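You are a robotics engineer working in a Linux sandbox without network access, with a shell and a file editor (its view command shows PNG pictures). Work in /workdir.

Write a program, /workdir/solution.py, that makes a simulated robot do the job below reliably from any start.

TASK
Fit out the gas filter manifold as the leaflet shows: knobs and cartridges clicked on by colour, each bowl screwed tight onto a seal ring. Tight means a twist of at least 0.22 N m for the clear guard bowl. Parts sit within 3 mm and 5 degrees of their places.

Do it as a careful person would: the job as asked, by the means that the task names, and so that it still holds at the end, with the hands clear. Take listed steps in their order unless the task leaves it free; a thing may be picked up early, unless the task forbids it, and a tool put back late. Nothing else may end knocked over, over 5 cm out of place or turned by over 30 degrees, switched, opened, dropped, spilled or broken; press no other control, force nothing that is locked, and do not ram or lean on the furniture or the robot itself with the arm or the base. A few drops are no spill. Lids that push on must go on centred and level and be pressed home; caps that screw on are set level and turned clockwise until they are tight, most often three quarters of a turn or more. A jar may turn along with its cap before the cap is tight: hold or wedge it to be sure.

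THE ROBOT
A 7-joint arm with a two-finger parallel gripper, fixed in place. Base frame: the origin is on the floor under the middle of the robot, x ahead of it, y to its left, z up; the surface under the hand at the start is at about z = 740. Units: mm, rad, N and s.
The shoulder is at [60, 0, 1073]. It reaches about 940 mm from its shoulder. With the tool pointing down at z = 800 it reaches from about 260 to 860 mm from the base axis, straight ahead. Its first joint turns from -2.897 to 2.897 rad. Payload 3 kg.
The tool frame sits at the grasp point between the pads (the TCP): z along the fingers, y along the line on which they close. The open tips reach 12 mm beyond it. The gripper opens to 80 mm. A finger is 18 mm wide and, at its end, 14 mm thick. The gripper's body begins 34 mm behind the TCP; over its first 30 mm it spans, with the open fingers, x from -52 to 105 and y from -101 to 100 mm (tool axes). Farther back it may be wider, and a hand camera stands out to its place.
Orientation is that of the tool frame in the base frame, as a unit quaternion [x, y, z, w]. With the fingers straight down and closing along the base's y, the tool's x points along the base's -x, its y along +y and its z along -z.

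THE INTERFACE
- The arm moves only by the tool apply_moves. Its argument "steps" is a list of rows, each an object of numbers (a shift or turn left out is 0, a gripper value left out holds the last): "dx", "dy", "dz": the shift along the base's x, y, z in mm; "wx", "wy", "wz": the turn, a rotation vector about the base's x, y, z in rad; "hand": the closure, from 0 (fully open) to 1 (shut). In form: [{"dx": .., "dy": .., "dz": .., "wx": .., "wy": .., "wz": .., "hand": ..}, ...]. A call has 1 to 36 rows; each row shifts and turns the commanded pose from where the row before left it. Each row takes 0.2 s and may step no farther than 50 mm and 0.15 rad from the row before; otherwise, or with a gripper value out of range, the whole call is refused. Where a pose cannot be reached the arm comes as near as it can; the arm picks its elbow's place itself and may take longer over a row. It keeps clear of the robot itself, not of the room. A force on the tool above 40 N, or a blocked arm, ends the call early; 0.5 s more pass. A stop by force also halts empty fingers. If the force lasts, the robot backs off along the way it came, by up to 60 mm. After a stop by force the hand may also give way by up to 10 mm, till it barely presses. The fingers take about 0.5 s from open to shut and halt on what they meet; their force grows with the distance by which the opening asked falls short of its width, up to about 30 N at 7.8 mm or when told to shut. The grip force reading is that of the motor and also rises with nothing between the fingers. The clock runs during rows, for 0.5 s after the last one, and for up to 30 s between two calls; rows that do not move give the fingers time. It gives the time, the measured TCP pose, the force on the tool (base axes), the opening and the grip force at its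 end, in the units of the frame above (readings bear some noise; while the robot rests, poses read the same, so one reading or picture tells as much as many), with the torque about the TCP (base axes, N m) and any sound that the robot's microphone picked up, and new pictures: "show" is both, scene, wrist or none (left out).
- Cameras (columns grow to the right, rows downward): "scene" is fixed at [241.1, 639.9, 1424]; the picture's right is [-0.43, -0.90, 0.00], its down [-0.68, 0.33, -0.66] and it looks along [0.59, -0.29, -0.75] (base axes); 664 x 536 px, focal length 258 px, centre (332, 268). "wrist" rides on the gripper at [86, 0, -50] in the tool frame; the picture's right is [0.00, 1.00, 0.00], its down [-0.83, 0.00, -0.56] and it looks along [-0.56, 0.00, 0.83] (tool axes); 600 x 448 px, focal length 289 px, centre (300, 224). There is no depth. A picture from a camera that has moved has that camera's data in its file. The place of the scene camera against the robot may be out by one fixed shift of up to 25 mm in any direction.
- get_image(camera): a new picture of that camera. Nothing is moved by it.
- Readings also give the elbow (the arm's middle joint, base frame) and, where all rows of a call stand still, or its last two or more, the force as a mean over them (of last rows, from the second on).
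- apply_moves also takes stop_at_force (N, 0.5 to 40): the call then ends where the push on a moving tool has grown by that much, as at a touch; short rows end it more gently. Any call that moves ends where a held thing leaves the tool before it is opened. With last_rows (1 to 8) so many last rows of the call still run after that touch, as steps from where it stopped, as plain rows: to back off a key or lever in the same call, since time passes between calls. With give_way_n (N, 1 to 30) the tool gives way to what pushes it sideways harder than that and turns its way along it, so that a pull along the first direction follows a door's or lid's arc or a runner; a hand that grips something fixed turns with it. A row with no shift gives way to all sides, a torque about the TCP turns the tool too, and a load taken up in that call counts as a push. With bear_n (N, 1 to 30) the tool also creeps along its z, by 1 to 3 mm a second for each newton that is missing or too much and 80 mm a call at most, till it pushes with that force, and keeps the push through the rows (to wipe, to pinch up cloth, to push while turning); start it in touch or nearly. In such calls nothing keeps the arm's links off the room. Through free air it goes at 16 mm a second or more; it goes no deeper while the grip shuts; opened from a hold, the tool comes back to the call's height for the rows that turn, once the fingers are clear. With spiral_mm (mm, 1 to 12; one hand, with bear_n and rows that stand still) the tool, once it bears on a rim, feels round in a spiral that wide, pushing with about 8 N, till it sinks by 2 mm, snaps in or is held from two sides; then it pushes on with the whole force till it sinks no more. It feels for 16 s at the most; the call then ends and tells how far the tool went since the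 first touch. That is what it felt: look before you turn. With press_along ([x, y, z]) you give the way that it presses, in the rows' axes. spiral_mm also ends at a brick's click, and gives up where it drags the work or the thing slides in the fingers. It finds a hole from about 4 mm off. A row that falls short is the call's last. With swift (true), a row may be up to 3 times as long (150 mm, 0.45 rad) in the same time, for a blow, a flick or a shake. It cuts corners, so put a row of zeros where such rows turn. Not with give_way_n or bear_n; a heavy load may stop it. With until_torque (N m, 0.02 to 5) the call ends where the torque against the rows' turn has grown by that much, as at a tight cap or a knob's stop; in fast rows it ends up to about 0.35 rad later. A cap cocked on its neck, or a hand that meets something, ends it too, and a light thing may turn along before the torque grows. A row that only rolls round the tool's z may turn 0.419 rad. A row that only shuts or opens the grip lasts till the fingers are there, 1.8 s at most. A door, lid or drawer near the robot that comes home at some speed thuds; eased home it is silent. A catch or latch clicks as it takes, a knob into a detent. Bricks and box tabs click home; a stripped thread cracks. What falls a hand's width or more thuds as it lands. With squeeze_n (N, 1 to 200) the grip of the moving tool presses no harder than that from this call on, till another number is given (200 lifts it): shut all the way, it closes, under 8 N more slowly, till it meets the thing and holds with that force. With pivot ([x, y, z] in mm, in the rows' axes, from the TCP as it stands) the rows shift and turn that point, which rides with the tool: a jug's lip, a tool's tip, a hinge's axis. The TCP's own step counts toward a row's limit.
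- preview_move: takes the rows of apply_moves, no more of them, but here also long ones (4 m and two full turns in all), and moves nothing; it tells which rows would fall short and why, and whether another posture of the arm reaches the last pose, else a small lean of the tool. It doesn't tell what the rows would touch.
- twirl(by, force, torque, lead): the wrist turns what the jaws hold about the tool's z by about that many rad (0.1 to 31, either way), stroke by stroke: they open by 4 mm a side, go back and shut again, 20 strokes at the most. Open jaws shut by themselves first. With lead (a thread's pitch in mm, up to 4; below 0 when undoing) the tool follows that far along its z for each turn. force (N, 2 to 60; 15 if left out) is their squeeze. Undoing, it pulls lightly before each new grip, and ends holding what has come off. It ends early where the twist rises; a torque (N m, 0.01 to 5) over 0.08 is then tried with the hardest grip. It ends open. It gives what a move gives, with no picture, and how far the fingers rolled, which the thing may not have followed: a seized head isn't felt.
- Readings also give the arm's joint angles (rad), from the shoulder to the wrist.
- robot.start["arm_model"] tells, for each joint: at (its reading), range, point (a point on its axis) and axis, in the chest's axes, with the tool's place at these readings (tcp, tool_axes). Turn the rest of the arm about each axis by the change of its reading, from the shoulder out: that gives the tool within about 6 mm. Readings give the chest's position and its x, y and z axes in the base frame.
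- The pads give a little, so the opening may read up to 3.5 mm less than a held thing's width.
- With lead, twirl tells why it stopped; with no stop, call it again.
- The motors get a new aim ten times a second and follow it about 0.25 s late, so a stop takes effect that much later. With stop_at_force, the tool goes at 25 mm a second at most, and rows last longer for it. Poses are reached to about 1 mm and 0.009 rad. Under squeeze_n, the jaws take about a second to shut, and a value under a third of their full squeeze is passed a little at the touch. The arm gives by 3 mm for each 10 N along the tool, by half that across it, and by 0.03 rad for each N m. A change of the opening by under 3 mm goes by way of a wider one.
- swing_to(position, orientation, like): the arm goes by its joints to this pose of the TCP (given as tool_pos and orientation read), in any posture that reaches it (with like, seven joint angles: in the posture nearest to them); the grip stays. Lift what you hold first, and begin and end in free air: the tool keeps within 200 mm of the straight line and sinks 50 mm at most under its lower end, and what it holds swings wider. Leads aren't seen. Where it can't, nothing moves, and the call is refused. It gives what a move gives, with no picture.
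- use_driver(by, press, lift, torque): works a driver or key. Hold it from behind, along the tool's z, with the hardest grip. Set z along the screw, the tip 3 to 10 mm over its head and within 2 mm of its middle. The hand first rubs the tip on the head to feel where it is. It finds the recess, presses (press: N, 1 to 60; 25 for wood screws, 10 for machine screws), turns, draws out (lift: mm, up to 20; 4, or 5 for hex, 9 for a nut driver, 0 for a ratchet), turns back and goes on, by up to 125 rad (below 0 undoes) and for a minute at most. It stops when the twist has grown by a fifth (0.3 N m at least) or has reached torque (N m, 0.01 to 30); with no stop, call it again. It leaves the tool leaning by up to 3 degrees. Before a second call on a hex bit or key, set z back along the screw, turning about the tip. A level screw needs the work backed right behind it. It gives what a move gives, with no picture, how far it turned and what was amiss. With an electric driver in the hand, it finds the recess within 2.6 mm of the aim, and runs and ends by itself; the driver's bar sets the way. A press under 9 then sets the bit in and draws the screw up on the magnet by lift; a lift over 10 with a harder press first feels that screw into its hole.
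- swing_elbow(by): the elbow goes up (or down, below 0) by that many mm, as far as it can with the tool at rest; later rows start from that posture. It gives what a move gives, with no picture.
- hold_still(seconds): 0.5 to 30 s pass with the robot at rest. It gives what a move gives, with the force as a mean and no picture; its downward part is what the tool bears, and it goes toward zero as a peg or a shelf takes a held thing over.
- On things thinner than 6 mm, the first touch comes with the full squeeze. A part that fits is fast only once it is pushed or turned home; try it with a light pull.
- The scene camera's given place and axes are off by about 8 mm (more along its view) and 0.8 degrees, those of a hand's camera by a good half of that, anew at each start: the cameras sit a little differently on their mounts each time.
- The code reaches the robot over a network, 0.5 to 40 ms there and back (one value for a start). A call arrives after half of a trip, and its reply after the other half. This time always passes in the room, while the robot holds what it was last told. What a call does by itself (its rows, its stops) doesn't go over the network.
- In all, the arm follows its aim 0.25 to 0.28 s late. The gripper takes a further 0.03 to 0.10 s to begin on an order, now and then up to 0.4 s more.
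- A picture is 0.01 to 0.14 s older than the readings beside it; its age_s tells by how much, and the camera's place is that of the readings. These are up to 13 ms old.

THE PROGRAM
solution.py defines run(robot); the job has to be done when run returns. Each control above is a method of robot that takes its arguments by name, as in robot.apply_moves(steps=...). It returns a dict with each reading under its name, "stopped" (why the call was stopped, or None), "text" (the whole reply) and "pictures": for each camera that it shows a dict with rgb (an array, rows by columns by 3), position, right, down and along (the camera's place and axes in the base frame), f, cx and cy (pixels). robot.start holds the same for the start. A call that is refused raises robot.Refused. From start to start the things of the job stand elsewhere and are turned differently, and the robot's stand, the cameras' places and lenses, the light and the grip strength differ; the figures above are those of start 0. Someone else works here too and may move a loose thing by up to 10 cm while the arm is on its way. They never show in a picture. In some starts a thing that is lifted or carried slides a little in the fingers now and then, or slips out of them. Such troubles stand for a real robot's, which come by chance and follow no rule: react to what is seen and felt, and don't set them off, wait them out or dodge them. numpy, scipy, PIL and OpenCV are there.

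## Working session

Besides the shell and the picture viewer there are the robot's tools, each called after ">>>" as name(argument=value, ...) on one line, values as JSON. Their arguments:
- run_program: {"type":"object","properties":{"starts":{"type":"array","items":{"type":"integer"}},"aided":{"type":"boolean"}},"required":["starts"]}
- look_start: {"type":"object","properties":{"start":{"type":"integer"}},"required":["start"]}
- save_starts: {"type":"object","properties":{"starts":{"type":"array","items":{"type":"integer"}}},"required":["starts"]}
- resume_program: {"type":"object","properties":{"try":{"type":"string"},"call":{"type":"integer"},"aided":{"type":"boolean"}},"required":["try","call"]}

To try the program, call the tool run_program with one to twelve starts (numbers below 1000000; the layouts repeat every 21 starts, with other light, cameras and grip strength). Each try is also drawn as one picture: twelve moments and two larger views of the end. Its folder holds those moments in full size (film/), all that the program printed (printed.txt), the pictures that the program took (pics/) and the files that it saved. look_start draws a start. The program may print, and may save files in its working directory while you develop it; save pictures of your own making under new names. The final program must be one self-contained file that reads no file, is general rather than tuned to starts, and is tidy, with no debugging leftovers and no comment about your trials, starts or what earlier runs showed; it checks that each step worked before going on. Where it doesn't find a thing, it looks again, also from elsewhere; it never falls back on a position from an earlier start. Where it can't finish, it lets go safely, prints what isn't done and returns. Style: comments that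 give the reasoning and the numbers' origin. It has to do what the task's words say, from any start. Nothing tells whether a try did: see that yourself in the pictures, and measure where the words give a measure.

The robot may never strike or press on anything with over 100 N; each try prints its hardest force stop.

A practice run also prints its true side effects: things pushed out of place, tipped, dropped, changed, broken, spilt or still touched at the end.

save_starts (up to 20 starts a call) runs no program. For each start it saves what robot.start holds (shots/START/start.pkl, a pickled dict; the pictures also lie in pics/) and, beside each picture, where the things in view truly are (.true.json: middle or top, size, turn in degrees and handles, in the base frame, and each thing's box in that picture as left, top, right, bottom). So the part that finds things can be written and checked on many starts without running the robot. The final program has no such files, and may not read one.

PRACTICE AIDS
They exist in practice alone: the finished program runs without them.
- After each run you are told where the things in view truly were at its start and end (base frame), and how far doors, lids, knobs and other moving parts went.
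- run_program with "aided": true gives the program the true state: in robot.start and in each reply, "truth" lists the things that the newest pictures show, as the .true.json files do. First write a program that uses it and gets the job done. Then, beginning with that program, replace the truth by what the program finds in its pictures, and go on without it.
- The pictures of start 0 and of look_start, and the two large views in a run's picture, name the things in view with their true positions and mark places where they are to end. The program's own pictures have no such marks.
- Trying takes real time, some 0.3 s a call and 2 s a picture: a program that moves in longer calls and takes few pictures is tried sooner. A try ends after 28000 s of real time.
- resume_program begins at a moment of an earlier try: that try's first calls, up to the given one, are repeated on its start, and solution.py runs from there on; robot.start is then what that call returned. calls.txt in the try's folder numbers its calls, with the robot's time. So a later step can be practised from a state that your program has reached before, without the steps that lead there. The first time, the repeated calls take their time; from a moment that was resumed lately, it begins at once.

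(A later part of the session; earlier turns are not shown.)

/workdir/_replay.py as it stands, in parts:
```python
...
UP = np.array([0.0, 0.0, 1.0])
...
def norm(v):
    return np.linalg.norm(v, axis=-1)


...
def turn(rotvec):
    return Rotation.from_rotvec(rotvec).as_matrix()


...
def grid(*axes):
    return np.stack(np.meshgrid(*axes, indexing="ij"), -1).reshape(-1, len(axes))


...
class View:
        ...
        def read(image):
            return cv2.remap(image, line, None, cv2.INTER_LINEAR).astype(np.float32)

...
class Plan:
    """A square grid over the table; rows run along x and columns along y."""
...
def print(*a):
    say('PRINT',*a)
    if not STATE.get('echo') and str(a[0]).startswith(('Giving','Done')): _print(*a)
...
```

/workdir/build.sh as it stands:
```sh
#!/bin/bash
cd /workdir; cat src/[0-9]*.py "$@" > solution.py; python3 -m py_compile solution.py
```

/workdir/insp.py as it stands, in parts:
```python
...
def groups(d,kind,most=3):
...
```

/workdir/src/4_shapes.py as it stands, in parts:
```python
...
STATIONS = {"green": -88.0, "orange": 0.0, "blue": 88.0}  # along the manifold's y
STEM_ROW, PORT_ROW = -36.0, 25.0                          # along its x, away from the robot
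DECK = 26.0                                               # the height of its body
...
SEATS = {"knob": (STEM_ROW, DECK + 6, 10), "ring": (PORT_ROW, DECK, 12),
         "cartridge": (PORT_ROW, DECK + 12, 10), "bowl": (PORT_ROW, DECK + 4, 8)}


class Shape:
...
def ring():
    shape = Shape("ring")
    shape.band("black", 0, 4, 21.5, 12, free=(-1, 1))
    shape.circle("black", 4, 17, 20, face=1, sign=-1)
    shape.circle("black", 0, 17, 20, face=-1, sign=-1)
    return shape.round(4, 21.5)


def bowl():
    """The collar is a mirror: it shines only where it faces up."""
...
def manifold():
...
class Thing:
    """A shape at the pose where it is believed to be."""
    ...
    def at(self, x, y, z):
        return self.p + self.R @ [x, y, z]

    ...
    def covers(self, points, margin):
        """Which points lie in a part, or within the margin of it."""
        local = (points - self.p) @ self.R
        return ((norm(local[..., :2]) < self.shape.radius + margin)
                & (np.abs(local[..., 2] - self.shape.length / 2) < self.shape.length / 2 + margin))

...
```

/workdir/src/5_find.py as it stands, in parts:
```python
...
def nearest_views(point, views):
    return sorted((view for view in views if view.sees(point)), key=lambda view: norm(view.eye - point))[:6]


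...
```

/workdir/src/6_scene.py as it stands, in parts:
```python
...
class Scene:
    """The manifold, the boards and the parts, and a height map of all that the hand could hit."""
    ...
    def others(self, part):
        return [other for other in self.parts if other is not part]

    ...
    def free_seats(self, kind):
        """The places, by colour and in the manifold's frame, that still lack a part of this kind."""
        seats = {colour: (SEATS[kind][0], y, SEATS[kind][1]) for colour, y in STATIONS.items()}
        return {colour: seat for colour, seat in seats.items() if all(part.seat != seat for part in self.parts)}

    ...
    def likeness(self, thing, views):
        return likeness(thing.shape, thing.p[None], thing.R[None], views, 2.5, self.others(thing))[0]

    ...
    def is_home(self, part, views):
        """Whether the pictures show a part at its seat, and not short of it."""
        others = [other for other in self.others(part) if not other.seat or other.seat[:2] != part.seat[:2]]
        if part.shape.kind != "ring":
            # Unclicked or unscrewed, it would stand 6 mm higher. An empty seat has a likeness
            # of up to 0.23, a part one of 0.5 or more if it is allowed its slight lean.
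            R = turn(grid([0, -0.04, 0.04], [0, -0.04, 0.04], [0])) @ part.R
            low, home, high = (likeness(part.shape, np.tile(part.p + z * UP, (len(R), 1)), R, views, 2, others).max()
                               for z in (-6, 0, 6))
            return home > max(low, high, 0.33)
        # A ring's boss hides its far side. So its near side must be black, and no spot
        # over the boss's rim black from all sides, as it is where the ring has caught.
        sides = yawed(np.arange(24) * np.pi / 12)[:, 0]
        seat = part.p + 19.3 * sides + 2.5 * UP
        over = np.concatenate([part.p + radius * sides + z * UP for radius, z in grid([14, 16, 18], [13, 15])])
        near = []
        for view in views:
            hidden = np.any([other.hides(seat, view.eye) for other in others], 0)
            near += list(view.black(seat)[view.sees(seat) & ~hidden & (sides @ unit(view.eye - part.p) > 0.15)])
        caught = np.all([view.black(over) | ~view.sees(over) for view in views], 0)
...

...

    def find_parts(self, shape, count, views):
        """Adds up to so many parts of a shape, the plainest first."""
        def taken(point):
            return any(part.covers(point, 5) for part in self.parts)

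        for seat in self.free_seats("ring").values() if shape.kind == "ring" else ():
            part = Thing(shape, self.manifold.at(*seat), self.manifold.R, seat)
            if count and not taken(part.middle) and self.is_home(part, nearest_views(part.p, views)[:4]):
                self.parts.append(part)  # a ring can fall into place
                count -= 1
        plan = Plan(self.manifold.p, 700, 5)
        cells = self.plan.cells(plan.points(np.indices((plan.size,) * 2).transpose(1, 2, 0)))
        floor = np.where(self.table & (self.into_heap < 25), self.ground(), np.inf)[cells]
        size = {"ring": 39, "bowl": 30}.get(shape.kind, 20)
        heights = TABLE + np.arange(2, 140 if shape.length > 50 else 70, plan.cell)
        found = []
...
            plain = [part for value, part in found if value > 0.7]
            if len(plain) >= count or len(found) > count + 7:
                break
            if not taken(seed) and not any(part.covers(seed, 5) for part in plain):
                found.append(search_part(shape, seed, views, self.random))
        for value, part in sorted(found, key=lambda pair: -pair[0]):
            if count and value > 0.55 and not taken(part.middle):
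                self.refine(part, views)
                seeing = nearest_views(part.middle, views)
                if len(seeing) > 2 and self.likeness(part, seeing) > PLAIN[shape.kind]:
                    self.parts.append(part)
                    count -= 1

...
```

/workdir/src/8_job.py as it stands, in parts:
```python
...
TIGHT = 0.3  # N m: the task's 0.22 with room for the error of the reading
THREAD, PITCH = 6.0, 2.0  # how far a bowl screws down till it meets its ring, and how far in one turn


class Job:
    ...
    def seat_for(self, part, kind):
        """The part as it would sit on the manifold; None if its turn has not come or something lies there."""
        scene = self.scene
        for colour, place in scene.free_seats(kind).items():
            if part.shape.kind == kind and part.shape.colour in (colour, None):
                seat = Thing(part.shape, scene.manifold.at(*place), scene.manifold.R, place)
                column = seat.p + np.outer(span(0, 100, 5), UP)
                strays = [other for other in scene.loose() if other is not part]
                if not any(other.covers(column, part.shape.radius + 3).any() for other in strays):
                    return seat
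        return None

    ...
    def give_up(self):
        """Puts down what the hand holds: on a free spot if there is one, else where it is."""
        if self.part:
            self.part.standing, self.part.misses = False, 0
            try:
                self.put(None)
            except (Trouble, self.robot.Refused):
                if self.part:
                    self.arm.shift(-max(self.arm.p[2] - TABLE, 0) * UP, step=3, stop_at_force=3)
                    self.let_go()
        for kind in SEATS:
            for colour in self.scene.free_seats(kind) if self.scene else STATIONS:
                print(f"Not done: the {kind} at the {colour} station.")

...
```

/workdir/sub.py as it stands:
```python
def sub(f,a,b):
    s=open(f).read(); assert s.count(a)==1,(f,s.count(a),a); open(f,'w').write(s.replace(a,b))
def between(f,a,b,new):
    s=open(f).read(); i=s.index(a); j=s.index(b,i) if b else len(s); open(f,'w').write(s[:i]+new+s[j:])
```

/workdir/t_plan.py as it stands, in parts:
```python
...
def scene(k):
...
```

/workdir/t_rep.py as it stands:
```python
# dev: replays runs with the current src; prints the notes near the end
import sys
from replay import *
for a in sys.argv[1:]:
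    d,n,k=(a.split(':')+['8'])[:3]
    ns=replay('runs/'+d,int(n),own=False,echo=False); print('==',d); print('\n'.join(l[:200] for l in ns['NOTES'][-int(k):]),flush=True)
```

```bash
cd /workdir && export OMP_NUM_THREADS=1; python3 - <<'EOF'
from sub import *
S='src/6_scene.py'; J='src/8_job.py'
between(S,'''    def find_parts(self, shape, count, views):''','''        plan = Plan(self.manifold.p, 700, 5)''','''    def taken(self, point):
        return any(part.covers(point, 5) for part in self.parts)

    def fallen_on_seats(self, shape, views):
        """Yields parts that have dropped onto their own seats, where they blend in with what is under them."""
        for colour, seat in self.free_seats(shape.kind).items():
            for rise in (0,) if shape.kind == "ring" else (0, SHORT) if shape.colour == colour else ():
                part = Thing(shape, self.manifold.at(*seat) + rise * UP, self.manifold.R, None if rise else seat)
                part.standing, near = True, nearest_views(part.p, views)[:4]
                if len(near) > 2 and not self.taken(part.middle) and self.is_home(part, near):
                    yield part

    def find_parts(self, shape, count, views):
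        """Adds up to so many parts of a shape, the plainest first."""
        for part in list(self.fallen_on_seats(shape, views))[:count]:
            self.parts.append(part)
            count -= 1
''')
sub(S,'''            if not taken(seed) and''','''            if not self.taken(seed) and''')
sub(S,'''value > 0.55 and not taken(part.middle)''','''value > 0.55 and not self.taken(part.middle)''')
between(S,'''        others = [other for other in self.others(part) if not other.seat or''','''        # A ring's boss hides''','''        others = [other for other in self.others(part) if not other.seat or norm((other.p - part.p)[:2]) > 5]
        if part.shape.kind != "ring":
            # An empty seat has a likeness of up to 0.23; a part, if it is allowed its slight lean, of 0.53 or more.
            R = turn(grid([0, -0.04, 0.04], [0, -0.04, 0.04], [0])) @ part.R
            low, home, high = (likeness(part.shape, np.tile(part.p + z * UP, (len(R), 1)), R, views, 2, others).max()
                               for z in (-SHORT, 0, SHORT))
            return home > max(low, high, 0.42)
''')
sub('src/4_shapes.py','''"bowl": (PORT_ROW, DECK + 4, 8)}
''','''"bowl": (PORT_ROW, DECK + 4, 8)}
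SHORT = 6.0  # how far above home a part rests before it is clicked on or screwed down
''')
sub(J,'''THREAD, PITCH = 6.0, 2.0  # how far a bowl screws down till it meets its ring, and how far in one turn
''','''PITCH = 2.0  # how far a bowl sinks in one turn
''')
s=open(J).read().replace('THREAD','SHORT'); open(J,'w').write(s)
sub(J,'''        for colour, place in scene.free_seats(kind).items():
            if part.shape.kind == kind and part.shape.colour in (colour, None):
''','''        for colour, place in scene.free_seats(part.shape.kind).items():
            if part.shape.kind == kind and part.shape.colour in (colour, None):
''')
sub(J,'''            self.part.standing, self.part.misses = False, 0
''','''            self.part.misses = 0
''')
EOF
awk 'length>120' src/*.py; grep -n "SHORT" src/*.py | cut -c1-140
cat > t_x.py <<'EOF'
from insp import *
mk={'knob':knob,'cartridge':cartridge,'bowl':lambda c:bowl(),'ring':lambda c:ring()}
for d in sorted(glob.glob('runs/021_*'))[int(sys.argv[1])::2]:
    res=[]
    for kind in ('knob','ring','cartridge'):
        n,V,M,T=list(groups(d,kind,9))[-1]
        for dz in (0,-6):   # a manifold believed 6 mm lower stands for parts that rest 6 mm high
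            S=Scene(Thing(M.shape,M.p+dz*UP,M.R),None)
            res.append(kind[0]+str(dz)+':'+''.join(('F' if q.seat else 'L')+k[0] for k in ('knob','cartridge') for c in STATIONS for q in S.fallen_on_seats(mk[k](c),V)))
    print(d[5:],*res)
EOF
python3 t_x.py 0 & python3 t_x.py 1; wait
```

```text
src/4_shapes.py:13:SHORT = 6.0  # how far above home a part rests before it is clicked on or screwed down
src/6_scene.py:68:                               for z in (-SHORT, 0, SHORT))
src/6_scene.py:129:            for rise in (0,) if shape.kind == "ring" else (0, SHORT) if shape.colour == colour else ():
src/8_job.py:348:        if self.above(seat) > SHORT + 1.2:
src/8_job.py:350:        return self.above(seat) < SHORT + 4
src/8_job.py:370:        part.p, part.R = seat.p + SHORT * UP, seat.R
src/8_job.py:376:            part.p = self.scene.manifold.at(*seat.seat) + SHORT * UP
src/8_job.py:384:            if "torque" in why and turned * PITCH / (2 * np.pi) > SHORT - 1.5:
021_start43 k0:FkFkFk k-6:LkLkLk r0:FkFkFk r-6:LkLkLk c0:FkFkFkFcFcFc c-6:LkLkLkLcLcLc
021_start46 k0:FkFkFk k-6:LkLkLk r0:FkFkFk r-6:LkLkLk c0:FkFkFkFcFcFc c-6:LkLkLkLcLcLc
021_start53 k0:FkFkFk k-6:LkLkLk r0:FkFkFk r-6:LkLkLk c0:FkFkFkFcFcFc c-6:LkLkLkLcLcLc
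021_start59 k0:FkFkFk k-6:LkLkLk r0:FkFkFk r-6:LkLkLk c0:FkFkFkFcFcFc c-6:LkLkLkLcLcLc
021_start44 k0:FkFkFk k-6:LkLkLk r0:FkFkFk r-6:LkLkLk c0:FkFkFkFcFcFc c-6:LkLkLkLcLcLc
021_start49 k0:FkFkFk k-6:LkLkLk r0:FkFkFk r-6:LkLkLk c0:FkFkFkFcFcFc c-6:LkLkLkLcLcLc
021_start54 k0:FkFkFk k-6:LkLkLk r0:FkFkFk r-6:LkLkLk c0:FkFkFkFcFcFc c-6:LkLkLkLcLcLc
021_start60 k0:FkFkFk k-6:LkLkLk r0:FkFkFk r-6:LkLkLk c0:FkFkFkFcFcFc c-6:LkLkLkLcLcLc
```

```bash
cd /workdir && export OMP_NUM_THREADS=1; (python3 t_rep.py 023_start119:600:3 > v/o0.txt & python3 t_rep.py 023_start123:600:3 > v/o1.txt; wait; cat v/o0.txt v/o1.txt); python3 t_106.py | head -9; ./build.sh; python3 -m pyflakes solution.py 2>&1 | head; grep -n "open(\|pickle\|truth\|import " solution.py; cp -r src v/src_024; cp solution.py v/solution_024.py
```

```text
== 023_start119
[ 450   1063] INSPECT bowl 4 True [0.3, 0.58, 0.32]
[ 450   1063] PRINT Done: all knobs, rings, cartridges and bowls are fitted.
[ 451   1066] END real 92.11
== 023_start123
[ 432   1054] INSPECT bowl 4 True [0.36, 0.59, 0.3]
[ 432   1054] PRINT Done: all knobs, rings, cartridges and bowls are fitted.
[ 433   1057] END real 77.07
8
green knob (-36.0, -88.0, 32.0) True
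orange knob (-36.0, 0.0, 32.0) True
blue knob (-36.0, 88.0, 32.0) True
bowl (25.0, -88.0, 30.0) True
blue cartridge (25.0, 88.0, 38.0) True
orange cartridge (25.0, 0.0, 38.0) False
orange cartridge [26.37 -0.59 45.48] [-0.34  0.55  0.77] False 0.7582954660735347
ring True
python3.13: No module named pyflakes
10:import cv2
11:import numpy as np
12:from scipy import ndimage
13:from scipy.linalg import block_diag
14:from scipy.spatial.transform import Rotation
```

```bash
cd /workdir && python3 - <<'EOF'
import ast,re,builtins,symtable
src=open('solution.py').read(); t=ast.parse(src)
defs=[n.name for n in ast.walk(t) if isinstance(n,(ast.FunctionDef,ast.ClassDef))]+[x.id for n in t.body if isinstance(n,ast.Assign) for tg in n.targets for x in ast.walk(tg) if isinstance(x,ast.Name)]
print('unused',[d for d in defs if len(re.findall(r'\b'+d+r'\b',src))<2 and not d.startswith('__')])
top=symtable.symtable(src,'s','exec'); G={s.get_name() for s in top.get_symbols() if s.is_assigned() or s.is_imported() or s.is_namespace()}|set(dir(builtins))
def walk(tb):
    for s in tb.get_symbols():
        if s.is_global() and s.get_name() not in G: print('undefined',tb.get_name(),s.get_name())
    for c in tb.get_children(): walk(c)
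walk(top)
for f in ast.walk(t):
    if isinstance(f,ast.FunctionDef):
        st={x.id for x in ast.walk(f) if isinstance(x,ast.Name) and isinstance(x.ctx,ast.Store)}|{a.arg for a in f.args.args}; ld={x.id for x in ast.walk(f) if isinstance(x,ast.Name) and isinstance(x.ctx,ast.Load)}
        if st-ld-{'_','self'}: print('unused local',f.name,st-ld-{'_','self'})
EOF
sed -n '/def is_home/,/def map_table/p;/def taken/,/def ground/p' src/6_scene.py; sed -n '/# The whole/,$p' src/8_job.py
```

```text
unused []
    def is_home(self, part, views):
        """Whether the pictures show a part at its seat, and not short of it."""
        others = [other for other in self.others(part) if not other.seat or norm((other.p - part.p)[:2]) > 5]
        if part.shape.kind != "ring":
            # An empty seat has a likeness of up to 0.23; a part, if it is allowed its slight lean, of 0.53 or more.
            R = turn(grid([0, -0.04, 0.04], [0, -0.04, 0.04], [0])) @ part.R
            low, home, high = (likeness(part.shape, np.tile(part.p + z * UP, (len(R), 1)), R, views, 2, others).max()
                               for z in (-SHORT, 0, SHORT))
            return home > max(low, high, 0.42)
        # A ring's boss hides its far side. So its near side must be black, and no spot
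        # over the boss's rim black from all sides, as it is where the ring has caught.
        sides = yawed(np.arange(24) * np.pi / 12)[:, 0]
        seat = part.p + 19.3 * sides + 2.5 * UP
        over = np.concatenate([part.p + radius * sides + z * UP for radius, z in grid([14, 16, 18], [13, 15])])
        near = []
        for view in views:
            hidden = np.any([other.hides(seat, view.eye) for other in others], 0)
            near += list(view.black(seat)[view.sees(seat) & ~hidden & (sides @ unit(view.eye - part.p) > 0.15)])
        caught = np.all([view.black(over) | ~view.sees(over) for view in views], 0)
        return len(near) > 8 and np.mean(near) > 0.75 and caught.sum() < 6

    def map_table(self, views):
    def taken(self, point):
        return any(part.covers(point, 5) for part in self.parts)

    def fallen_on_seats(self, shape, views):
        """Yields parts that have dropped onto their own seats, where they blend in with what is under them."""
        for colour, seat in self.free_seats(shape.kind).items():
            for rise in (0,) if shape.kind == "ring" else (0, SHORT) if shape.colour == colour else ():
                part = Thing(shape, self.manifold.at(*seat) + rise * UP, self.manifold.R, None if rise else seat)
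                part.standing, near = True, nearest_views(part.p, views)[:4]
                if len(near) > 2 and not self.taken(part.middle) and self.is_home(part, near):
                    yield part

    def find_parts(self, shape, count, views):
        """Adds up to so many parts of a shape, the plainest first."""
        for part in list(self.fallen_on_seats(shape, views))[:count]:
            self.parts.append(part)
            count -= 1
        plan = Plan(self.manifold.p, 700, 5)
        cells = self.plan.cells(plan.points(np.indices((plan.size,) * 2).transpose(1, 2, 0)))
        floor = np.where(self.table & (self.into_heap < 25), self.ground(), np.inf)[cells]
        size = {"ring": 39, "bowl": 30}.get(shape.kind, 20)
        heights = TABLE + np.arange(2, 140 if shape.length > 50 else 70, plan.cell)
        found = []
        for seed in seeds(views, shape.colour or "black", plan, heights, size, floor, hollow=shape.kind == "ring"):
            plain = [part for value, part in found if value > 0.7]
            if len(plain) >= count or len(found) > count + 7:
                break
            if not self.taken(seed) and not any(part.covers(seed, 5) for part in plain):
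                found.append(search_part(shape, seed, views, self.random))
        for value, part in sorted(found, key=lambda pair: -pair[0]):
            if count and value > 0.55 and not self.taken(part.middle):
                self.refine(part, views)
                seeing = nearest_views(part.middle, views)
                if len(seeing) > 2 and self.likeness(part, seeing) > PLAIN[shape.kind]:
                    self.parts.append(part)
                    count -= 1

    def refine(self, part, views):
        """Fits a loose part to the pictures that show it. One that stands takes the height of its support."""
        shape, others = part.shape, self.others(part)
        views = [view for view in views if view.sees(part.middle)] or views
        if part.standing:
            foot = part.p + (shape.radius - 3) * yawed(span(0, 6, 0.3))[:, 0]
            support = np.sort(self.ground()[self.plan.cells(foot)])[-6]  # the highest level under a quarter of its rim
            if abs(part.p[2] - support) > 4:
                fit(part, views, leeway(3, 0), others)
            if abs(part.p[2] - support) <= 4:
                part.p[2] = support
            else:  # on the manifold it may hang on a stem, a nipple or a thread; elsewhere it leans on something
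                part.standing = self.in_the_way(part)
        if part.standing:
            fit(part, views, leeway([3, 3, 0], 0), others)
        else:
            fit(part, views, leeway(3, min(0.2, 6 / shape.length)), others, UP * shape.length / 2)
            part.p[2] += max(TABLE - 1.5 - lowest(shape, part.p, part.axis), 0)  # a bowl's cap is 1.5 thinner

    def ground(self):
    # The whole

    def fit_all(self, kinds):
        """Takes up parts and puts them down till every seat of these kinds is filled, the earlier kinds first."""
        self.hunts_left, upset = 3, False
        for _ in range(24):  # a part may take three moves, and its neighbours some more
            try:
                self.check_grip()
                due = [kind for kind in kinds if self.scene.free_seats(kind)]
                if not self.part and (upset or not due):  # a mishap may have undone what was fitted
                    self.inspect()
                    upset = False
                    if not due:
                        return
                if not self.part:
                    if self.missing() and self.hunts_left:
                        self.hunt(self.scene.manifold.p)
                    move = self.next_move(due[0])
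                    if not move:
                        continue
                    self.pick(*move)
                self.put(due[0] if due else None)
            except (Trouble, self.robot.Refused) as trouble:
                print(f"Trying again: {trouble}.")
                upset = True
        raise Trouble(f"the tries at the {kinds[-1]}s are used up")

    def give_up(self):
        """Puts down what the hand holds: on a free spot if there is one, else where it is."""
        if self.part:
            self.part.misses = 0
            try:
                self.put(None)
            except (Trouble, self.robot.Refused):
                if self.part:
                    self.arm.shift(-max(self.arm.p[2] - TABLE, 0) * UP, step=3, stop_at_force=3)
                    self.let_go()
        for kind in SEATS:
            for colour in self.scene.free_seats(kind) if self.scene else STATIONS:
                print(f"Not done: the {kind} at the {colour} station.")

    def run(self):
        arm = self.arm
        try:
            arm.line(np.r_[arm.p[:2], max(arm.p[2], TABLE + 300)])
            self.survey()
            for step in range(len(SEATS)):
                self.fit_all(list(SEATS)[:step + 1])
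            print("Done: all knobs, rings, cartridges and bowls are fitted.")
        except (Trouble, self.robot.Refused) as trouble:
            print(f"Giving up: {trouble}.")
            self.give_up()
        arm.shift(60 * UP, step=10)


def run(robot):
    Job(robot).run()
```

>>> run_program(starts=[126,127,128,129,130,131,132,133,134,135,136,137], aided=false)

```text
start 126: the program ran to its end; ended at 1363 s after 617 calls; force stops 0; side effects: none; picture: runs/024_start126/film.png
truly, at the start (base frame, mm): black seal ring middle [533.0, 642.0, 760.0], turned -89.0 degrees; black seal ring middle [535.0, 568.0, 760.0], turned -89.0 degrees; black seal ring middle [537.0, 494.0, 760.0], turned -89.0 degrees; blue valve knob middle [567.0, -37.0, 758.0], turned -105.0 degrees; blue oil cartridge middle [702.0, -105.0, 787.0], turned -155.0 degrees; clear guard bowl middle [607.0, 707.0, 799.0], turned 143.0 degrees; orange valve knob middle [532.0, 24.0, 758.0], turned -90.0 degrees; orange water cartridge middle [647.0, -175.0, 787.0], turned -163.0 degrees; clear guard bowl middle [650.0, 626.0, 809.0], turned -49.0 degrees; green valve knob middle [552.0, -199.0, 748.0], turned -78.0 degrees; green oxygen cartridge middle [720.0, 1.0, 753.0], turned 84.0 degrees; clear guard bowl middle [599.0, 388.0, 786.0], turned 174.0 degrees; bowl board middle [573.0, 569.0, 751.0], turned -89.0 degrees
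truly, at the end (base frame, mm): blue valve knob middle [575.0, 348.0, 781.0], turned -76.0 degrees; blue oil cartridge middle [636.0, 348.0, 826.0], turned -112.0 degrees; clear guard bowl middle [635.0, 260.0, 829.0], turned 45.0 degrees; orange valve knob middle [574.0, 260.0, 781.0], turned -62.0 degrees; orange water cartridge middle [635.0, 260.0, 826.0], turned -119.0 degrees; clear guard bowl middle [634.0, 172.0, 829.0], turned -35.0 degrees; green valve knob middle [573.0, 172.0, 781.0], turned -108.0 degrees; green oxygen cartridge middle [635.0, 172.0, 826.0], turned -117.0 degrees; clear guard bowl middle [636.0, 348.0, 829.0], turned -64.0 degrees; filter manifold middle [610.0, 260.0, 764.0], turned -90.0 degrees; gas filter leaflet middle [885.0, 63.0, 873.0], turned -100.0 degrees; cartridge board middle [570.0, -50.0, 749.0], turned -90.0 degrees; bowl board middle [573.0, 569.0, 751.0], turned -89.0 degrees
Trying again: the green cartridge has gone askew in the fingers.
Done: all knobs, rings, cartridges and bowls are fitted.

start 127: the program ran to its end; ended at 1024 s after 417 calls; force stops 0; side effects: none; picture: runs/024_start127/film.png
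truly, at the start (base frame, mm): black seal ring middle [470.0, 592.0, 760.0], turned -93.0 degrees; black seal ring middle [465.0, 518.0, 760.0], turned -93.0 degrees; black seal ring middle [461.0, 445.0, 760.0], turned -93.0 degrees; blue valve knob middle [482.0, -100.0, 758.0], turned -90.0 degrees; blue oil cartridge middle [528.0, -75.0, 797.0], turned 35.0 degrees; clear guard bowl middle [545.0, 571.0, 809.0], turned 23.0 degrees; orange valve knob middle [478.0, 4.0, 758.0], turned 25.0 degrees; orange water cartridge middle [528.0, -246.0, 787.0], turned 114.0 degrees; clear guard bowl middle [635.0, 466.0, 799.0], turned 5.0 degrees; green valve knob middle [440.0, -156.0, 758.0], turned -173.0 degrees; green oxygen cartridge middle [665.0, -58.0, 787.0], turned -44.0 degrees; clear guard bowl middle [545.0, 440.0, 809.0], turned -93.0 degrees; filter manifold middle [560.0, 210.0, 764.0], turned -90.0 degrees; cartridge board middle [520.0, -100.0, 749.0], turned -90.0 degrees
truly, at the end (base frame, mm): blue valve knob middle [524.0, 297.0, 781.0], turned -30.0 degrees; blue oil cartridge middle [585.0, 297.0, 826.0], turned 81.0 degrees; clear guard bowl middle [585.0, 297.0, 829.0], turned -3.0 degrees; orange valve knob middle [524.0, 209.0, 781.0], turned 70.0 degrees; orange water cartridge middle [585.0, 209.0, 826.0], turned 158.0 degrees; clear guard bowl middle [585.0, 209.0, 829.0], turned -24.0 degrees; green valve knob middle [523.0, 121.0, 781.0], turned -172.0 degrees; green oxygen cartridge middle [584.0, 121.0, 825.0], turned -29.0 degrees; clear guard bowl middle [584.0, 121.0, 829.0], turned -148.0 degrees; filter manifold middle [560.0, 209.0, 764.0], turned -90.0 degrees; cartridge board middle [520.0, -100.0, 749.0], turned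 -90.0 degrees; gas filter leaflet middle [910.0, 15.0, 873.0], turned -79.0 degrees; bowl board middle [503.0, 516.0, 751.0], turned -93.0 degrees
Done: all knobs, rings, cartridges and bowls are fitted.

start 128: the program ran to its end; ended at 979 s after 388 calls; force stops 0; side effects: none; picture: runs/024_start128/film.png
truly, at the start (base frame, mm): black seal ring middle [482.0, 544.0, 760.0], turned -90.0 degrees; black seal ring middle [482.0, 470.0, 760.0], turned -90.0 degrees; black seal ring middle [482.0, 396.0, 760.0], turned -90.0 degrees; blue valve knob middle [440.0, -143.0, 758.0], turned 92.0 degrees; blue oil cartridge middle [644.0, -194.0, 787.0], turned -88.0 degrees; clear guard bowl middle [631.0, 533.0, 799.0], turned 157.0 degrees; orange valve knob middle [433.0, -88.0, 758.0], turned -143.0 degrees; orange water cartridge middle [635.0, -240.0, 787.0], turned -116.0 degrees; clear guard bowl middle [655.0, 434.0, 799.0], turned -24.0 degrees; green valve knob middle [504.0, -320.0, 748.0], turned 167.0 degrees; green oxygen cartridge middle [641.0, -85.0, 787.0], turned -102.0 degrees; clear guard bowl middle [566.0, 396.0, 809.0], turned -90.0 degrees; filter manifold middle [560.0, 160.0, 764.0], turned -90.0 degrees; bowl board middle [520.0, 470.0, 751.0], turned -90.0 degrees
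truly, at the end (base frame, mm): blue valve knob middle [524.0, 248.0, 781.0], turned 137.0 degrees; blue oil cartridge middle [585.0, 248.0, 826.0], turned 18.0 degrees; clear guard bowl middle [585.0, 248.0, 829.0], turned 169.0 degrees; orange valve knob middle [524.0, 160.0, 781.0], turned -98.0 degrees; orange water cartridge middle [586.0, 160.0, 826.0], turned -71.0 degrees; clear guard bowl middle [585.0, 160.0, 829.0], turned -23.0 degrees; green valve knob middle [524.0, 72.0, 781.0], turned -148.0 degrees; green oxygen cartridge middle [585.0, 72.0, 826.0], turned -87.0 degrees; clear guard bowl middle [585.0, 72.0, 829.0], turned -145.0 degrees; filter manifold middle [560.0, 160.0, 764.0], turned -90.0 degrees; cartridge board middle [465.0, -141.0, 749.0], turned -98.0 degrees; gas filter leaflet middle [855.0, -77.0, 873.0], turned -88.0 degrees; bowl board middle [520.0, 470.0, 751.0], turned -90.0 degrees
Done: all knobs, rings, cartridges and bowls are fitted.

start 129: the program ran to its end; ended at 1296 s after 553 calls; force stops 0; side effects: none; picture: runs/024_start129/film.png
truly, at the start (base frame, mm): black seal ring middle [482.0, 544.0, 760.0], turned -90.0 degrees; black seal ring middle [482.0, 470.0, 760.0], turned -90.0 degrees; black seal ring middle [482.0, 396.0, 760.0], turned -90.0 degrees; blue valve knob middle [486.0, -128.0, 758.0], turned 77.0 degrees; blue oil cartridge middle [628.0, -112.0, 787.0], turned 97.0 degrees; clear guard bowl middle [658.0, 547.0, 799.0], turned -5.0 degrees; orange valve knob middle [425.0, -88.0, 754.0], turned 155.0 degrees; orange water cartridge middle [545.0, -182.0, 797.0], turned -73.0 degrees; clear guard bowl middle [683.0, 490.0, 761.0], turned -88.0 degrees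; green valve knob middle [518.0, -291.0, 748.0], turned 167.0 degrees; green oxygen cartridge middle [569.0, -49.0, 797.0], turned 160.0 degrees; clear guard bowl middle [602.0, 408.0, 809.0], turned -94.0 degrees; cartridge board middle [520.0, -150.0, 749.0], turned -90.0 degrees; filter manifold middle [560.0, 160.0, 764.0], turned -90.0 degrees
truly, at the end (base frame, mm): blue valve knob middle [525.0, 249.0, 781.0], turned -137.0 degrees; blue oil cartridge middle [587.0, 248.0, 826.0], turned 141.0 degrees; clear guard bowl middle [585.0, 160.0, 829.0], turned 10.0 degrees; orange valve knob middle [524.0, 161.0, 781.0], turned -142.0 degrees; orange water cartridge middle [585.0, 160.0, 826.0], turned -43.0 degrees; clear guard bowl middle [586.0, 248.0, 829.0], turned 77.0 degrees; green valve knob middle [523.0, 73.0, 781.0], turned 46.0 degrees; green oxygen cartridge middle [584.0, 72.0, 825.0], turned 174.0 degrees; clear guard bowl middle [584.0, 72.0, 829.0], turned -140.0 degrees; filter manifold middle [560.0, 160.0, 764.0], turned -91.0 degrees; cartridge board middle [520.0, -150.0, 749.0], turned -90.0 degrees; gas filter leaflet middle [868.0, -66.0, 873.0], turned -100.0 degrees; bowl board middle [520.0, 470.0, 751.0], turned -90.0 degrees
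Trying again: the blue knob was not where it had been.
Done: all knobs, rings, cartridges and bowls are fitted.

start 130: the program ran to its end; ended at 1355 s after 615 calls; force stops 0; side effects: none; picture: runs/024_start130/film.png
truly, at the start (base frame, mm): black seal ring middle [756.0, 28.0, 760.0], turned -130.0 degrees; black seal ring middle [708.0, -29.0, 760.0], turned -130.0 degrees; black seal ring middle [660.0, -85.0, 760.0], turned -130.0 degrees; blue valve knob middle [279.0, -499.0, 758.0], turned -119.0 degrees; blue oil cartridge middle [404.0, -612.0, 753.0], turned 46.0 degrees; clear guard bowl middle [924.0, -100.0, 762.0], turned 47.0 degrees; orange valve knob middle [281.0, -410.0, 758.0], turned 131.0 degrees; orange water cartridge middle [227.0, -629.0, 787.0], turned -10.0 degrees; clear guard bowl middle [772.0, -104.0, 809.0], turned -158.0 degrees; green valve knob middle [148.0, -508.0, 748.0], turned 148.0 degrees; green oxygen cartridge middle [353.0, -482.0, 797.0], turned 153.0 degrees; clear guard bowl middle [709.0, -156.0, 809.0], turned 140.0 degrees; filter manifold middle [544.0, -318.0, 764.0], turned -135.0 degrees; bowl board middle [737.0, -53.0, 751.0], turned -130.0 degrees
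truly, at the end (base frame, mm): blue valve knob middle [582.0, -231.0, 781.0], turned -13.0 degrees; blue oil cartridge middle [625.0, -274.0, 826.0], turned 89.0 degrees; clear guard bowl middle [625.0, -274.0, 829.0], turned 172.0 degrees; orange valve knob middle [519.0, -293.0, 781.0], turned 161.0 degrees; orange water cartridge middle [562.0, -336.0, 826.0], turned 35.0 degrees; clear guard bowl middle [562.0, -336.0, 829.0], turned -149.0 degrees; green valve knob middle [457.0, -355.0, 781.0], turned 166.0 degrees; green oxygen cartridge middle [500.0, -399.0, 826.0], turned 169.0 degrees; clear guard bowl middle [500.0, -398.0, 829.0], turned 104.0 degrees; filter manifold middle [545.0, -318.0, 764.0], turned -135.0 degrees; cartridge board middle [297.0, -509.0, 749.0], turned -135.0 degrees; gas filter leaflet middle [608.0, -711.0, 873.0], turned -124.0 degrees
Trying again: the green knob is not in the fingers.
Done: all knobs, rings, cartridges and bowls are fitted.

start 131: the program ran to its end; ended at 1675 s after 777 calls; force stops 0; side effects: none; picture: runs/024_start131/film.png
truly, at the start (base frame, mm): blue valve knob middle [488.0, 213.0, 758.0], turned -23.0 degrees; blue oil cartridge middle [641.0, 341.0, 787.0], turned -107.0 degrees; clear guard bowl middle [-12.0, 812.0, 761.0], turned -129.0 degrees; orange valve knob middle [429.0, 225.0, 748.0], turned 114.0 degrees; orange water cartridge middle [698.0, 310.0, 787.0], turned 11.0 degrees; clear guard bowl middle [179.0, 825.0, 799.0], turned 105.0 degrees; green valve knob middle [651.0, 123.0, 748.0], turned 132.0 degrees; green oxygen cartridge middle [582.0, 414.0, 753.0], turned 133.0 degrees; clear guard bowl middle [234.0, 747.0, 799.0], turned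 -108.0 degrees; filter manifold middle [354.0, 509.0, 764.0], turned -45.0 degrees; cartridge board middle [526.0, 267.0, 749.0], turned -50.0 degrees; gas filter leaflet middle [701.0, 596.0, 873.0], turned -56.0 degrees
truly, at the end (base frame, mm): blue valve knob middle [266.0, 545.0, 781.0], turned 22.0 degrees; blue oil cartridge middle [309.0, 588.0, 826.0], turned -62.0 degrees; clear guard bowl middle [309.0, 588.0, 829.0], turned 178.0 degrees; orange valve knob middle [328.0, 482.0, 781.0], turned 129.0 degrees; orange water cartridge middle [371.0, 525.0, 826.0], turned 40.0 degrees; clear guard bowl middle [371.0, 525.0, 829.0], turned 105.0 degrees; green valve knob middle [390.0, 420.0, 781.0], turned 162.0 degrees; green oxygen cartridge middle [433.0, 463.0, 825.0], turned 151.0 degrees; clear guard bowl middle [433.0, 463.0, 829.0], turned -135.0 degrees; filter manifold middle [353.0, 508.0, 764.0], turned -45.0 degrees; cartridge board middle [526.0, 267.0, 749.0], turned -50.0 degrees; gas filter leaflet middle [701.0, 596.0, 873.0], turned -56.0 degrees; bowl board middle [100.0, 671.0, 751.0], turned -44.0 degrees
truly, parts that move: white sample mailer front wall turns from 90 (shut) to 0 (open) degrees: 0 at the start, 0 to 0 on the way, 0 at the end
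Trying again: the arm was stopped on its way (stopped in row 3: the held thing left the tool; the commanded pose is now the measured one).
Trying again: the green cartridge is not in the fingers.
Trying again: the arm was stopped on its way (stopped in row 8: the held thing left the tool; the commanded pose is now the measured one).
Trying again: the green cartridge is not in the fingers.
Trying again: the arm was stopped on its way (stopped in row 21: the held thing left the tool; the commanded pose is now the measured one).
Trying again: the green cartridge is not in the fingers.
Done: all knobs, rings, cartridges and bowls are fitted.

start 132: the program ran to its end; ended at 1270 s after 536 calls; force stops 0; side effects: none; picture: runs/024_start132/film.png
truly, at the start (base frame, mm): black seal ring middle [516.0, 646.0, 760.0], turned -86.0 degrees; black seal ring middle [521.0, 572.0, 760.0], turned -86.0 degrees; black seal ring middle [526.0, 498.0, 760.0], turned -86.0 degrees; blue valve knob middle [532.0, -50.0, 758.0], turned -90.0 degrees; blue oil cartridge middle [610.0, -32.0, 797.0], turned -59.0 degrees; clear guard bowl middle [689.0, 607.0, 799.0], turned 149.0 degrees; orange valve knob middle [465.0, 28.0, 752.0], turned -89.0 degrees; orange water cartridge middle [600.0, -220.0, 787.0], turned -59.0 degrees; clear guard bowl middle [604.0, 577.0, 809.0], turned -86.0 degrees; green valve knob middle [564.0, -118.0, 758.0], turned 83.0 degrees; green oxygen cartridge middle [682.0, -2.0, 787.0], turned 43.0 degrees; clear guard bowl middle [683.0, 476.0, 799.0], turned -131.0 degrees; cartridge board middle [570.0, -50.0, 749.0], turned -90.0 degrees
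truly, at the end (base frame, mm): blue valve knob middle [573.0, 348.0, 781.0], turned 59.0 degrees; blue oil cartridge middle [635.0, 348.0, 826.0], turned -28.0 degrees; clear guard bowl middle [634.0, 348.0, 829.0], turned -129.0 degrees; orange valve knob middle [573.0, 260.0, 781.0], turned 108.0 degrees; orange water cartridge middle [634.0, 260.0, 826.0], turned -15.0 degrees; clear guard bowl middle [634.0, 260.0, 829.0], turned -114.0 degrees; green valve knob middle [572.0, 172.0, 781.0], turned 173.0 degrees; green oxygen cartridge middle [634.0, 172.0, 826.0], turned 58.0 degrees; clear guard bowl middle [633.0, 172.0, 829.0], turned -141.0 degrees; filter manifold middle [609.0, 260.0, 764.0], turned -90.0 degrees; cartridge board middle [570.0, -50.0, 749.0], turned -90.0 degrees; gas filter leaflet middle [960.0, 55.0, 873.0], turned -93.0 degrees; bowl board middle [558.0, 574.0, 751.0], turned -86.0 degrees
Trying again: the orange knob is the other way round.
Done: all knobs, rings, cartridges and bowls are fitted.

start 133: the program ran to its end; ended at 2093 s after 1236 calls; force stops 0; side effects: none; picture: runs/024_start133/film.png
truly, at the start (base frame, mm): black seal ring middle [527.0, 577.0, 760.0], turned -94.0 degrees; black seal ring middle [522.0, 503.0, 760.0], turned -94.0 degrees; black seal ring middle [518.0, 429.0, 760.0], turned -94.0 degrees; blue valve knob middle [446.0, -91.0, 748.0], turned 105.0 degrees; blue oil cartridge middle [603.0, -73.0, 797.0], turned 134.0 degrees; clear guard bowl middle [697.0, 638.0, 799.0], turned -115.0 degrees; orange valve knob middle [476.0, -25.0, 754.0], turned -162.0 degrees; orange water cartridge middle [616.0, -206.0, 797.0], turned -33.0 degrees; clear guard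 bowl middle [694.0, 568.0, 799.0], turned 99.0 degrees; green valve knob middle [462.0, -202.0, 748.0], turned 67.0 degrees; green oxygen cartridge middle [603.0, 3.0, 797.0], turned -66.0 degrees; clear guard bowl middle [670.0, 437.0, 799.0], turned -173.0 degrees; cartridge board middle [570.0, -100.0, 749.0], turned -90.0 degrees; filter manifold middle [610.0, 210.0, 764.0], turned -90.0 degrees
truly, at the end (base frame, mm): black seal ring middle [635.0, 299.0, 768.0], turned -109.0 degrees; blue valve knob middle [574.0, 299.0, 781.0], turned 179.0 degrees; blue oil cartridge middle [635.0, 299.0, 826.0], turned 178.0 degrees; clear guard bowl middle [635.0, 211.0, 829.0], turned 64.0 degrees; orange valve knob middle [574.0, 211.0, 781.0], turned 43.0 degrees; orange water cartridge middle [635.0, 211.0, 826.0], turned -4.0 degrees; clear guard bowl middle [821.0, 361.0, 762.0], turned 151.0 degrees; green valve knob middle [573.0, 123.0, 781.0], turned 6.0 degrees; green oxygen cartridge middle [635.0, 123.0, 826.0], turned -51.0 degrees; clear guard bowl middle [634.0, 123.0, 829.0], turned 147.0 degrees; bowl board middle [560.0, 501.0, 751.0], turned -94.0 degrees; filter manifold middle [610.0, 211.0, 764.0], turned -90.0 degrees; teal t-shirt middle [1008.0, 391.0, 793.0]; white laundry tub middle [1010.0, 380.0, 777.0], turned -90.0 degrees
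Trying again: the arm was stopped on its way (stopped in row 18: the held thing left the tool; the commanded pose is now the measured one).
Trying again: the orange knob is not in the fingers.
Trying again: the orange knob has gone askew in the fingers.
Trying again: the arm was stopped on its way (stopped in row 15: the held thing left the tool; the commanded pose is now the measured one).
Trying again: the bowl is not in the fingers.
Trying again: no bowl can be gripped.
Trying again: no bowl can be gripped.
Trying again: no bowl can be gripped.
Trying again: no bowl can be gripped.
Trying again: no bowl can be gripped.
Trying again: no bowl can be gripped.
Trying again: no bowl can be gripped.
Trying again: no bowl can be gripped.
Trying again: no bowl can be gripped.
Trying again: no bowl can be gripped.
Trying again: no bowl can be gripped.
Trying again: no bowl can be gripped.
Trying again: no bowl can be gripped.
Trying again: no bowl can be gripped.
Trying again: no bowl can be gripped.
Trying again: no bowl can be gripped.
Trying again: no bowl can be gripped.
Trying again: no bowl can be gripped.
Trying again: no bowl can be gripped.
Trying again: no bowl can be gripped.
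Giving up: the tries at the bowls are used up.
Not done: the bowl at the blue station.

start 134: the program ran to its end; ended at 1302 s after 568 calls; force stops 0; side effects: none; picture: runs/024_start134/film.png
truly, at the start (base frame, mm): black seal ring middle [45.0, 707.0, 760.0], turned -47.0 degrees; black seal ring middle [95.0, 653.0, 760.0], turned -47.0 degrees; black seal ring middle [146.0, 600.0, 760.0], turned -47.0 degrees; blue valve knob middle [530.0, 238.0, 758.0], turned 73.0 degrees; blue oil cartridge middle [621.0, 280.0, 797.0], turned 149.0 degrees; clear guard bowl middle [90.0, 783.0, 809.0], turned 43.0 degrees; orange valve knob middle [403.0, 267.0, 753.0], turned 151.0 degrees; orange water cartridge middle [691.0, 275.0, 787.0], turned -105.0 degrees; clear guard bowl middle [191.0, 795.0, 799.0], turned 146.0 degrees; green valve knob middle [595.0, 140.0, 748.0], turned -149.0 degrees; green oxygen cartridge middle [522.0, 474.0, 753.0], turned -39.0 degrees; clear guard bowl middle [194.0, 653.0, 809.0], turned 27.0 degrees; cartridge board middle [544.0, 262.0, 749.0], turned -45.0 degrees
truly, at the end (base frame, mm): blue valve knob middle [266.0, 547.0, 781.0], turned 116.0 degrees; blue oil cartridge middle [309.0, 590.0, 826.0], turned -167.0 degrees; clear guard bowl middle [371.0, 527.0, 829.0], turned 20.0 degrees; orange valve knob middle [327.0, 484.0, 781.0], turned -179.0 degrees; orange water cartridge middle [371.0, 528.0, 826.0], turned -76.0 degrees; clear guard bowl middle [309.0, 590.0, 829.0], turned 151.0 degrees; green valve knob middle [389.0, 422.0, 781.0], turned -45.0 degrees; green oxygen cartridge middle [432.0, 464.0, 825.0], turned 2.0 degrees; clear guard bowl middle [432.0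, 464.0, 829.0], turned -10.0 degrees; filter manifold middle [353.0, 510.0, 764.0], turned -46.0 degrees; cartridge board middle [544.0, 262.0, 749.0], turned -45.0 degrees; gas filter leaflet middle [720.0, 548.0, 873.0], turned -45.0 degrees; bowl board middle [123.0, 680.0, 751.0], turned -47.0 degrees
Done: all knobs, rings, cartridges and bowls are fitted.

start 135: the program ran to its end; ended at 1108 s after 465 calls; force stops 0; side effects: none; picture: runs/024_start135/film.png
truly, at the start (base frame, mm): black seal ring middle [531.0, 603.0, 760.0], turned -90.0 degrees; black seal ring middle [531.0, 529.0, 760.0], turned -90.0 degrees; black seal ring middle [531.0, 455.0, 760.0], turned -90.0 degrees; blue valve knob middle [490.0, -122.0, 758.0], turned -92.0 degrees; blue oil cartridge middle [640.0, -98.0, 797.0], turned -3.0 degrees; clear guard bowl middle [675.0, 666.0, 799.0], turned 47.0 degrees; orange valve knob middle [474.0, -24.0, 753.0], turned 49.0 degrees; orange water cartridge middle [625.0, -234.0, 787.0], turned 137.0 degrees; clear guard bowl middle [685.0, 511.0, 799.0], turned 79.0 degrees; green valve knob middle [571.0, -236.0, 748.0], turned -66.0 degrees; green oxygen cartridge middle [648.0, -45.0, 797.0], turned -79.0 degrees; clear guard bowl middle [618.0, 487.0, 809.0], turned -96.0 degrees; filter manifold middle [610.0, 210.0, 764.0], turned -90.0 degrees; bowl board middle [569.0, 529.0, 751.0], turned -90.0 degrees
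truly, at the end (base frame, mm): blue valve knob middle [575.0, 298.0, 781.0], turned -49.0 degrees; blue oil cartridge middle [637.0, 297.0, 826.0], turned 86.0 degrees; clear guard bowl middle [636.0, 297.0, 829.0], turned -104.0 degrees; orange valve knob middle [574.0, 210.0, 781.0], turned 139.0 degrees; orange water cartridge middle [636.0, 210.0, 826.0], turned -179.0 degrees; clear guard bowl middle [635.0, 209.0, 829.0], turned 96.0 degrees; green valve knob middle [573.0, 122.0, 781.0], turned 68.0 degrees; green oxygen cartridge middle [634.0, 121.0, 826.0], turned -65.0 degrees; clear guard bowl middle [634.0, 121.0, 829.0], turned -158.0 degrees; filter manifold middle [610.0, 210.0, 764.0], turned -91.0 degrees; cartridge board middle [570.0, -100.0, 749.0], turned -90.0 degrees; gas filter leaflet middle [905.0, -19.0, 873.0], turned -79.0 degrees; bowl board middle [569.0, 529.0, 751.0], turned -90.0 degrees
Done: all knobs, rings, cartridges and bowls are fitted.

start 136: the program ran to its end; ended at 1465 s after 665 calls; force stops 0; side effects: none; picture: runs/024_start136/film.png
truly, at the start (base frame, mm): black seal ring middle [85.0, 764.0, 760.0], turned -39.0 degrees; black seal ring middle [142.0, 717.0, 760.0], turned -39.0 degrees; black seal ring middle [200.0, 670.0, 760.0], turned -39.0 degrees; blue valve knob middle [595.0, 248.0, 754.0], turned 150.0 degrees; blue oil cartridge middle [648.0, 332.0, 797.0], turned -42.0 degrees; clear guard bowl middle [116.0, 855.0, 809.0], turned 33.0 degrees; orange valve knob middle [543.0, 322.0, 758.0], turned -68.0 degrees; orange water cartridge middle [725.0, 298.0, 797.0], turned -17.0 degrees; clear guard bowl middle [285.0, 828.0, 799.0], turned 32.0 degrees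; green valve knob middle [661.0, 218.0, 758.0], turned -143.0 degrees; green oxygen cartridge middle [594.0, 388.0, 797.0], turned -33.0 degrees; clear guard bowl middle [363.0, 762.0, 761.0], turned -75.0 degrees; filter manifold middle [424.0, 580.0, 764.0], turned -45.0 degrees
truly, at the end (base frame, mm): black seal ring middle [442.0, 597.0, 768.0], turned -41.0 degrees; blue valve knob middle [337.0, 618.0, 781.0], turned -126.0 degrees; blue oil cartridge middle [381.0, 661.0, 826.0], turned -13.0 degrees; clear guard bowl middle [442.0, 598.0, 829.0], turned -63.0 degrees; orange valve knob middle [398.0, 555.0, 781.0], turned 96.0 degrees; orange water cartridge middle [442.0, 598.0, 826.0], turned 12.0 degrees; clear guard bowl middle [503.0, 535.0, 829.0], turned 61.0 degrees; green valve knob middle [460.0, 492.0, 781.0], turned -129.0 degrees; green oxygen cartridge middle [504.0, 535.0, 826.0], turned -19.0 degrees; clear guard bowl middle [380.0, 661.0, 829.0], turned 137.0 degrees; filter manifold middle [424.0, 580.0, 764.0], turned -46.0 degrees; cartridge board middle [667.0, 312.0, 749.0], turned -40.0 degrees; gas filter leaflet middle [820.0, 679.0, 873.0], turned -27.0 degrees; bowl board middle [167.0, 746.0, 751.0], turned -39.0 degrees
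Trying again: the arm was stopped on its way (stopped in row 15: the held thing left the tool; the commanded pose is now the measured one).
Trying again: the blue knob is not in the fingers.
Trying again: the blue knob has gone askew in the fingers.
Trying again: the bowl was not where it had been.
Done: all knobs, rings, cartridges and bowls are fitted.

start 137: the program ran to its end; ended at 1362 s after 589 calls; force stops 0; side effects: none; picture: runs/024_start137/film.png
truly, at the start (base frame, mm): black seal ring middle [528.0, 536.0, 760.0], turned -91.0 degrees; black seal ring middle [527.0, 462.0, 760.0], turned -91.0 degrees; black seal ring middle [526.0, 388.0, 760.0], turned -91.0 degrees; blue valve knob middle [467.0, -140.0, 752.0], turned -95.0 degrees; blue oil cartridge middle [580.0, -161.0, 797.0], turned 25.0 degrees; clear guard bowl middle [604.0, 641.0, 762.0], turned -178.0 degrees; orange valve knob middle [553.0, -84.0, 758.0], turned -122.0 degrees; orange water cartridge middle [585.0, -281.0, 787.0], turned -87.0 degrees; clear guard bowl middle [621.0, 437.0, 809.0], turned -7.0 degrees; green valve knob middle [483.0, -284.0, 748.0], turned -162.0 degrees; green oxygen cartridge middle [683.0, -84.0, 787.0], turned 143.0 degrees; clear guard bowl middle [711.0, 404.0, 799.0], turned -60.0 degrees; filter manifold middle [610.0, 160.0, 764.0], turned -90.0 degrees; bowl board middle [565.0, 462.0, 751.0], turned -91.0 degrees
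truly, at the end (base frame, mm): blue valve knob middle [574.0, 249.0, 781.0], turned -71.0 degrees; blue oil cartridge middle [636.0, 248.0, 826.0], turned 69.0 degrees; clear guard bowl middle [635.0, 248.0, 829.0], turned -158.0 degrees; orange valve knob middle [573.0, 161.0, 781.0], turned 41.0 degrees; orange water cartridge middle [634.0, 160.0, 826.0], turned -42.0 degrees; clear guard bowl middle [633.0, 72.0, 829.0], turned -61.0 degrees; green valve knob middle [572.0, 73.0, 781.0], turned 167.0 degrees; green oxygen cartridge middle [633.0, 72.0, 826.0], turned 156.0 degrees; clear guard bowl middle [634.0, 160.0, 829.0], turned -68.0 degrees; filter manifold middle [609.0, 160.0, 764.0], turned -91.0 degrees; gas filter leaflet middle [867.0, -65.0, 873.0], turned -103.0 degrees; cartridge board middle [570.0, -150.0, 749.0], turned -90.0 degrees; bowl board middle [565.0, 462.0, 751.0], turned -91.0 degrees
Done: all knobs, rings, cartridges and bowls are fitted.
```

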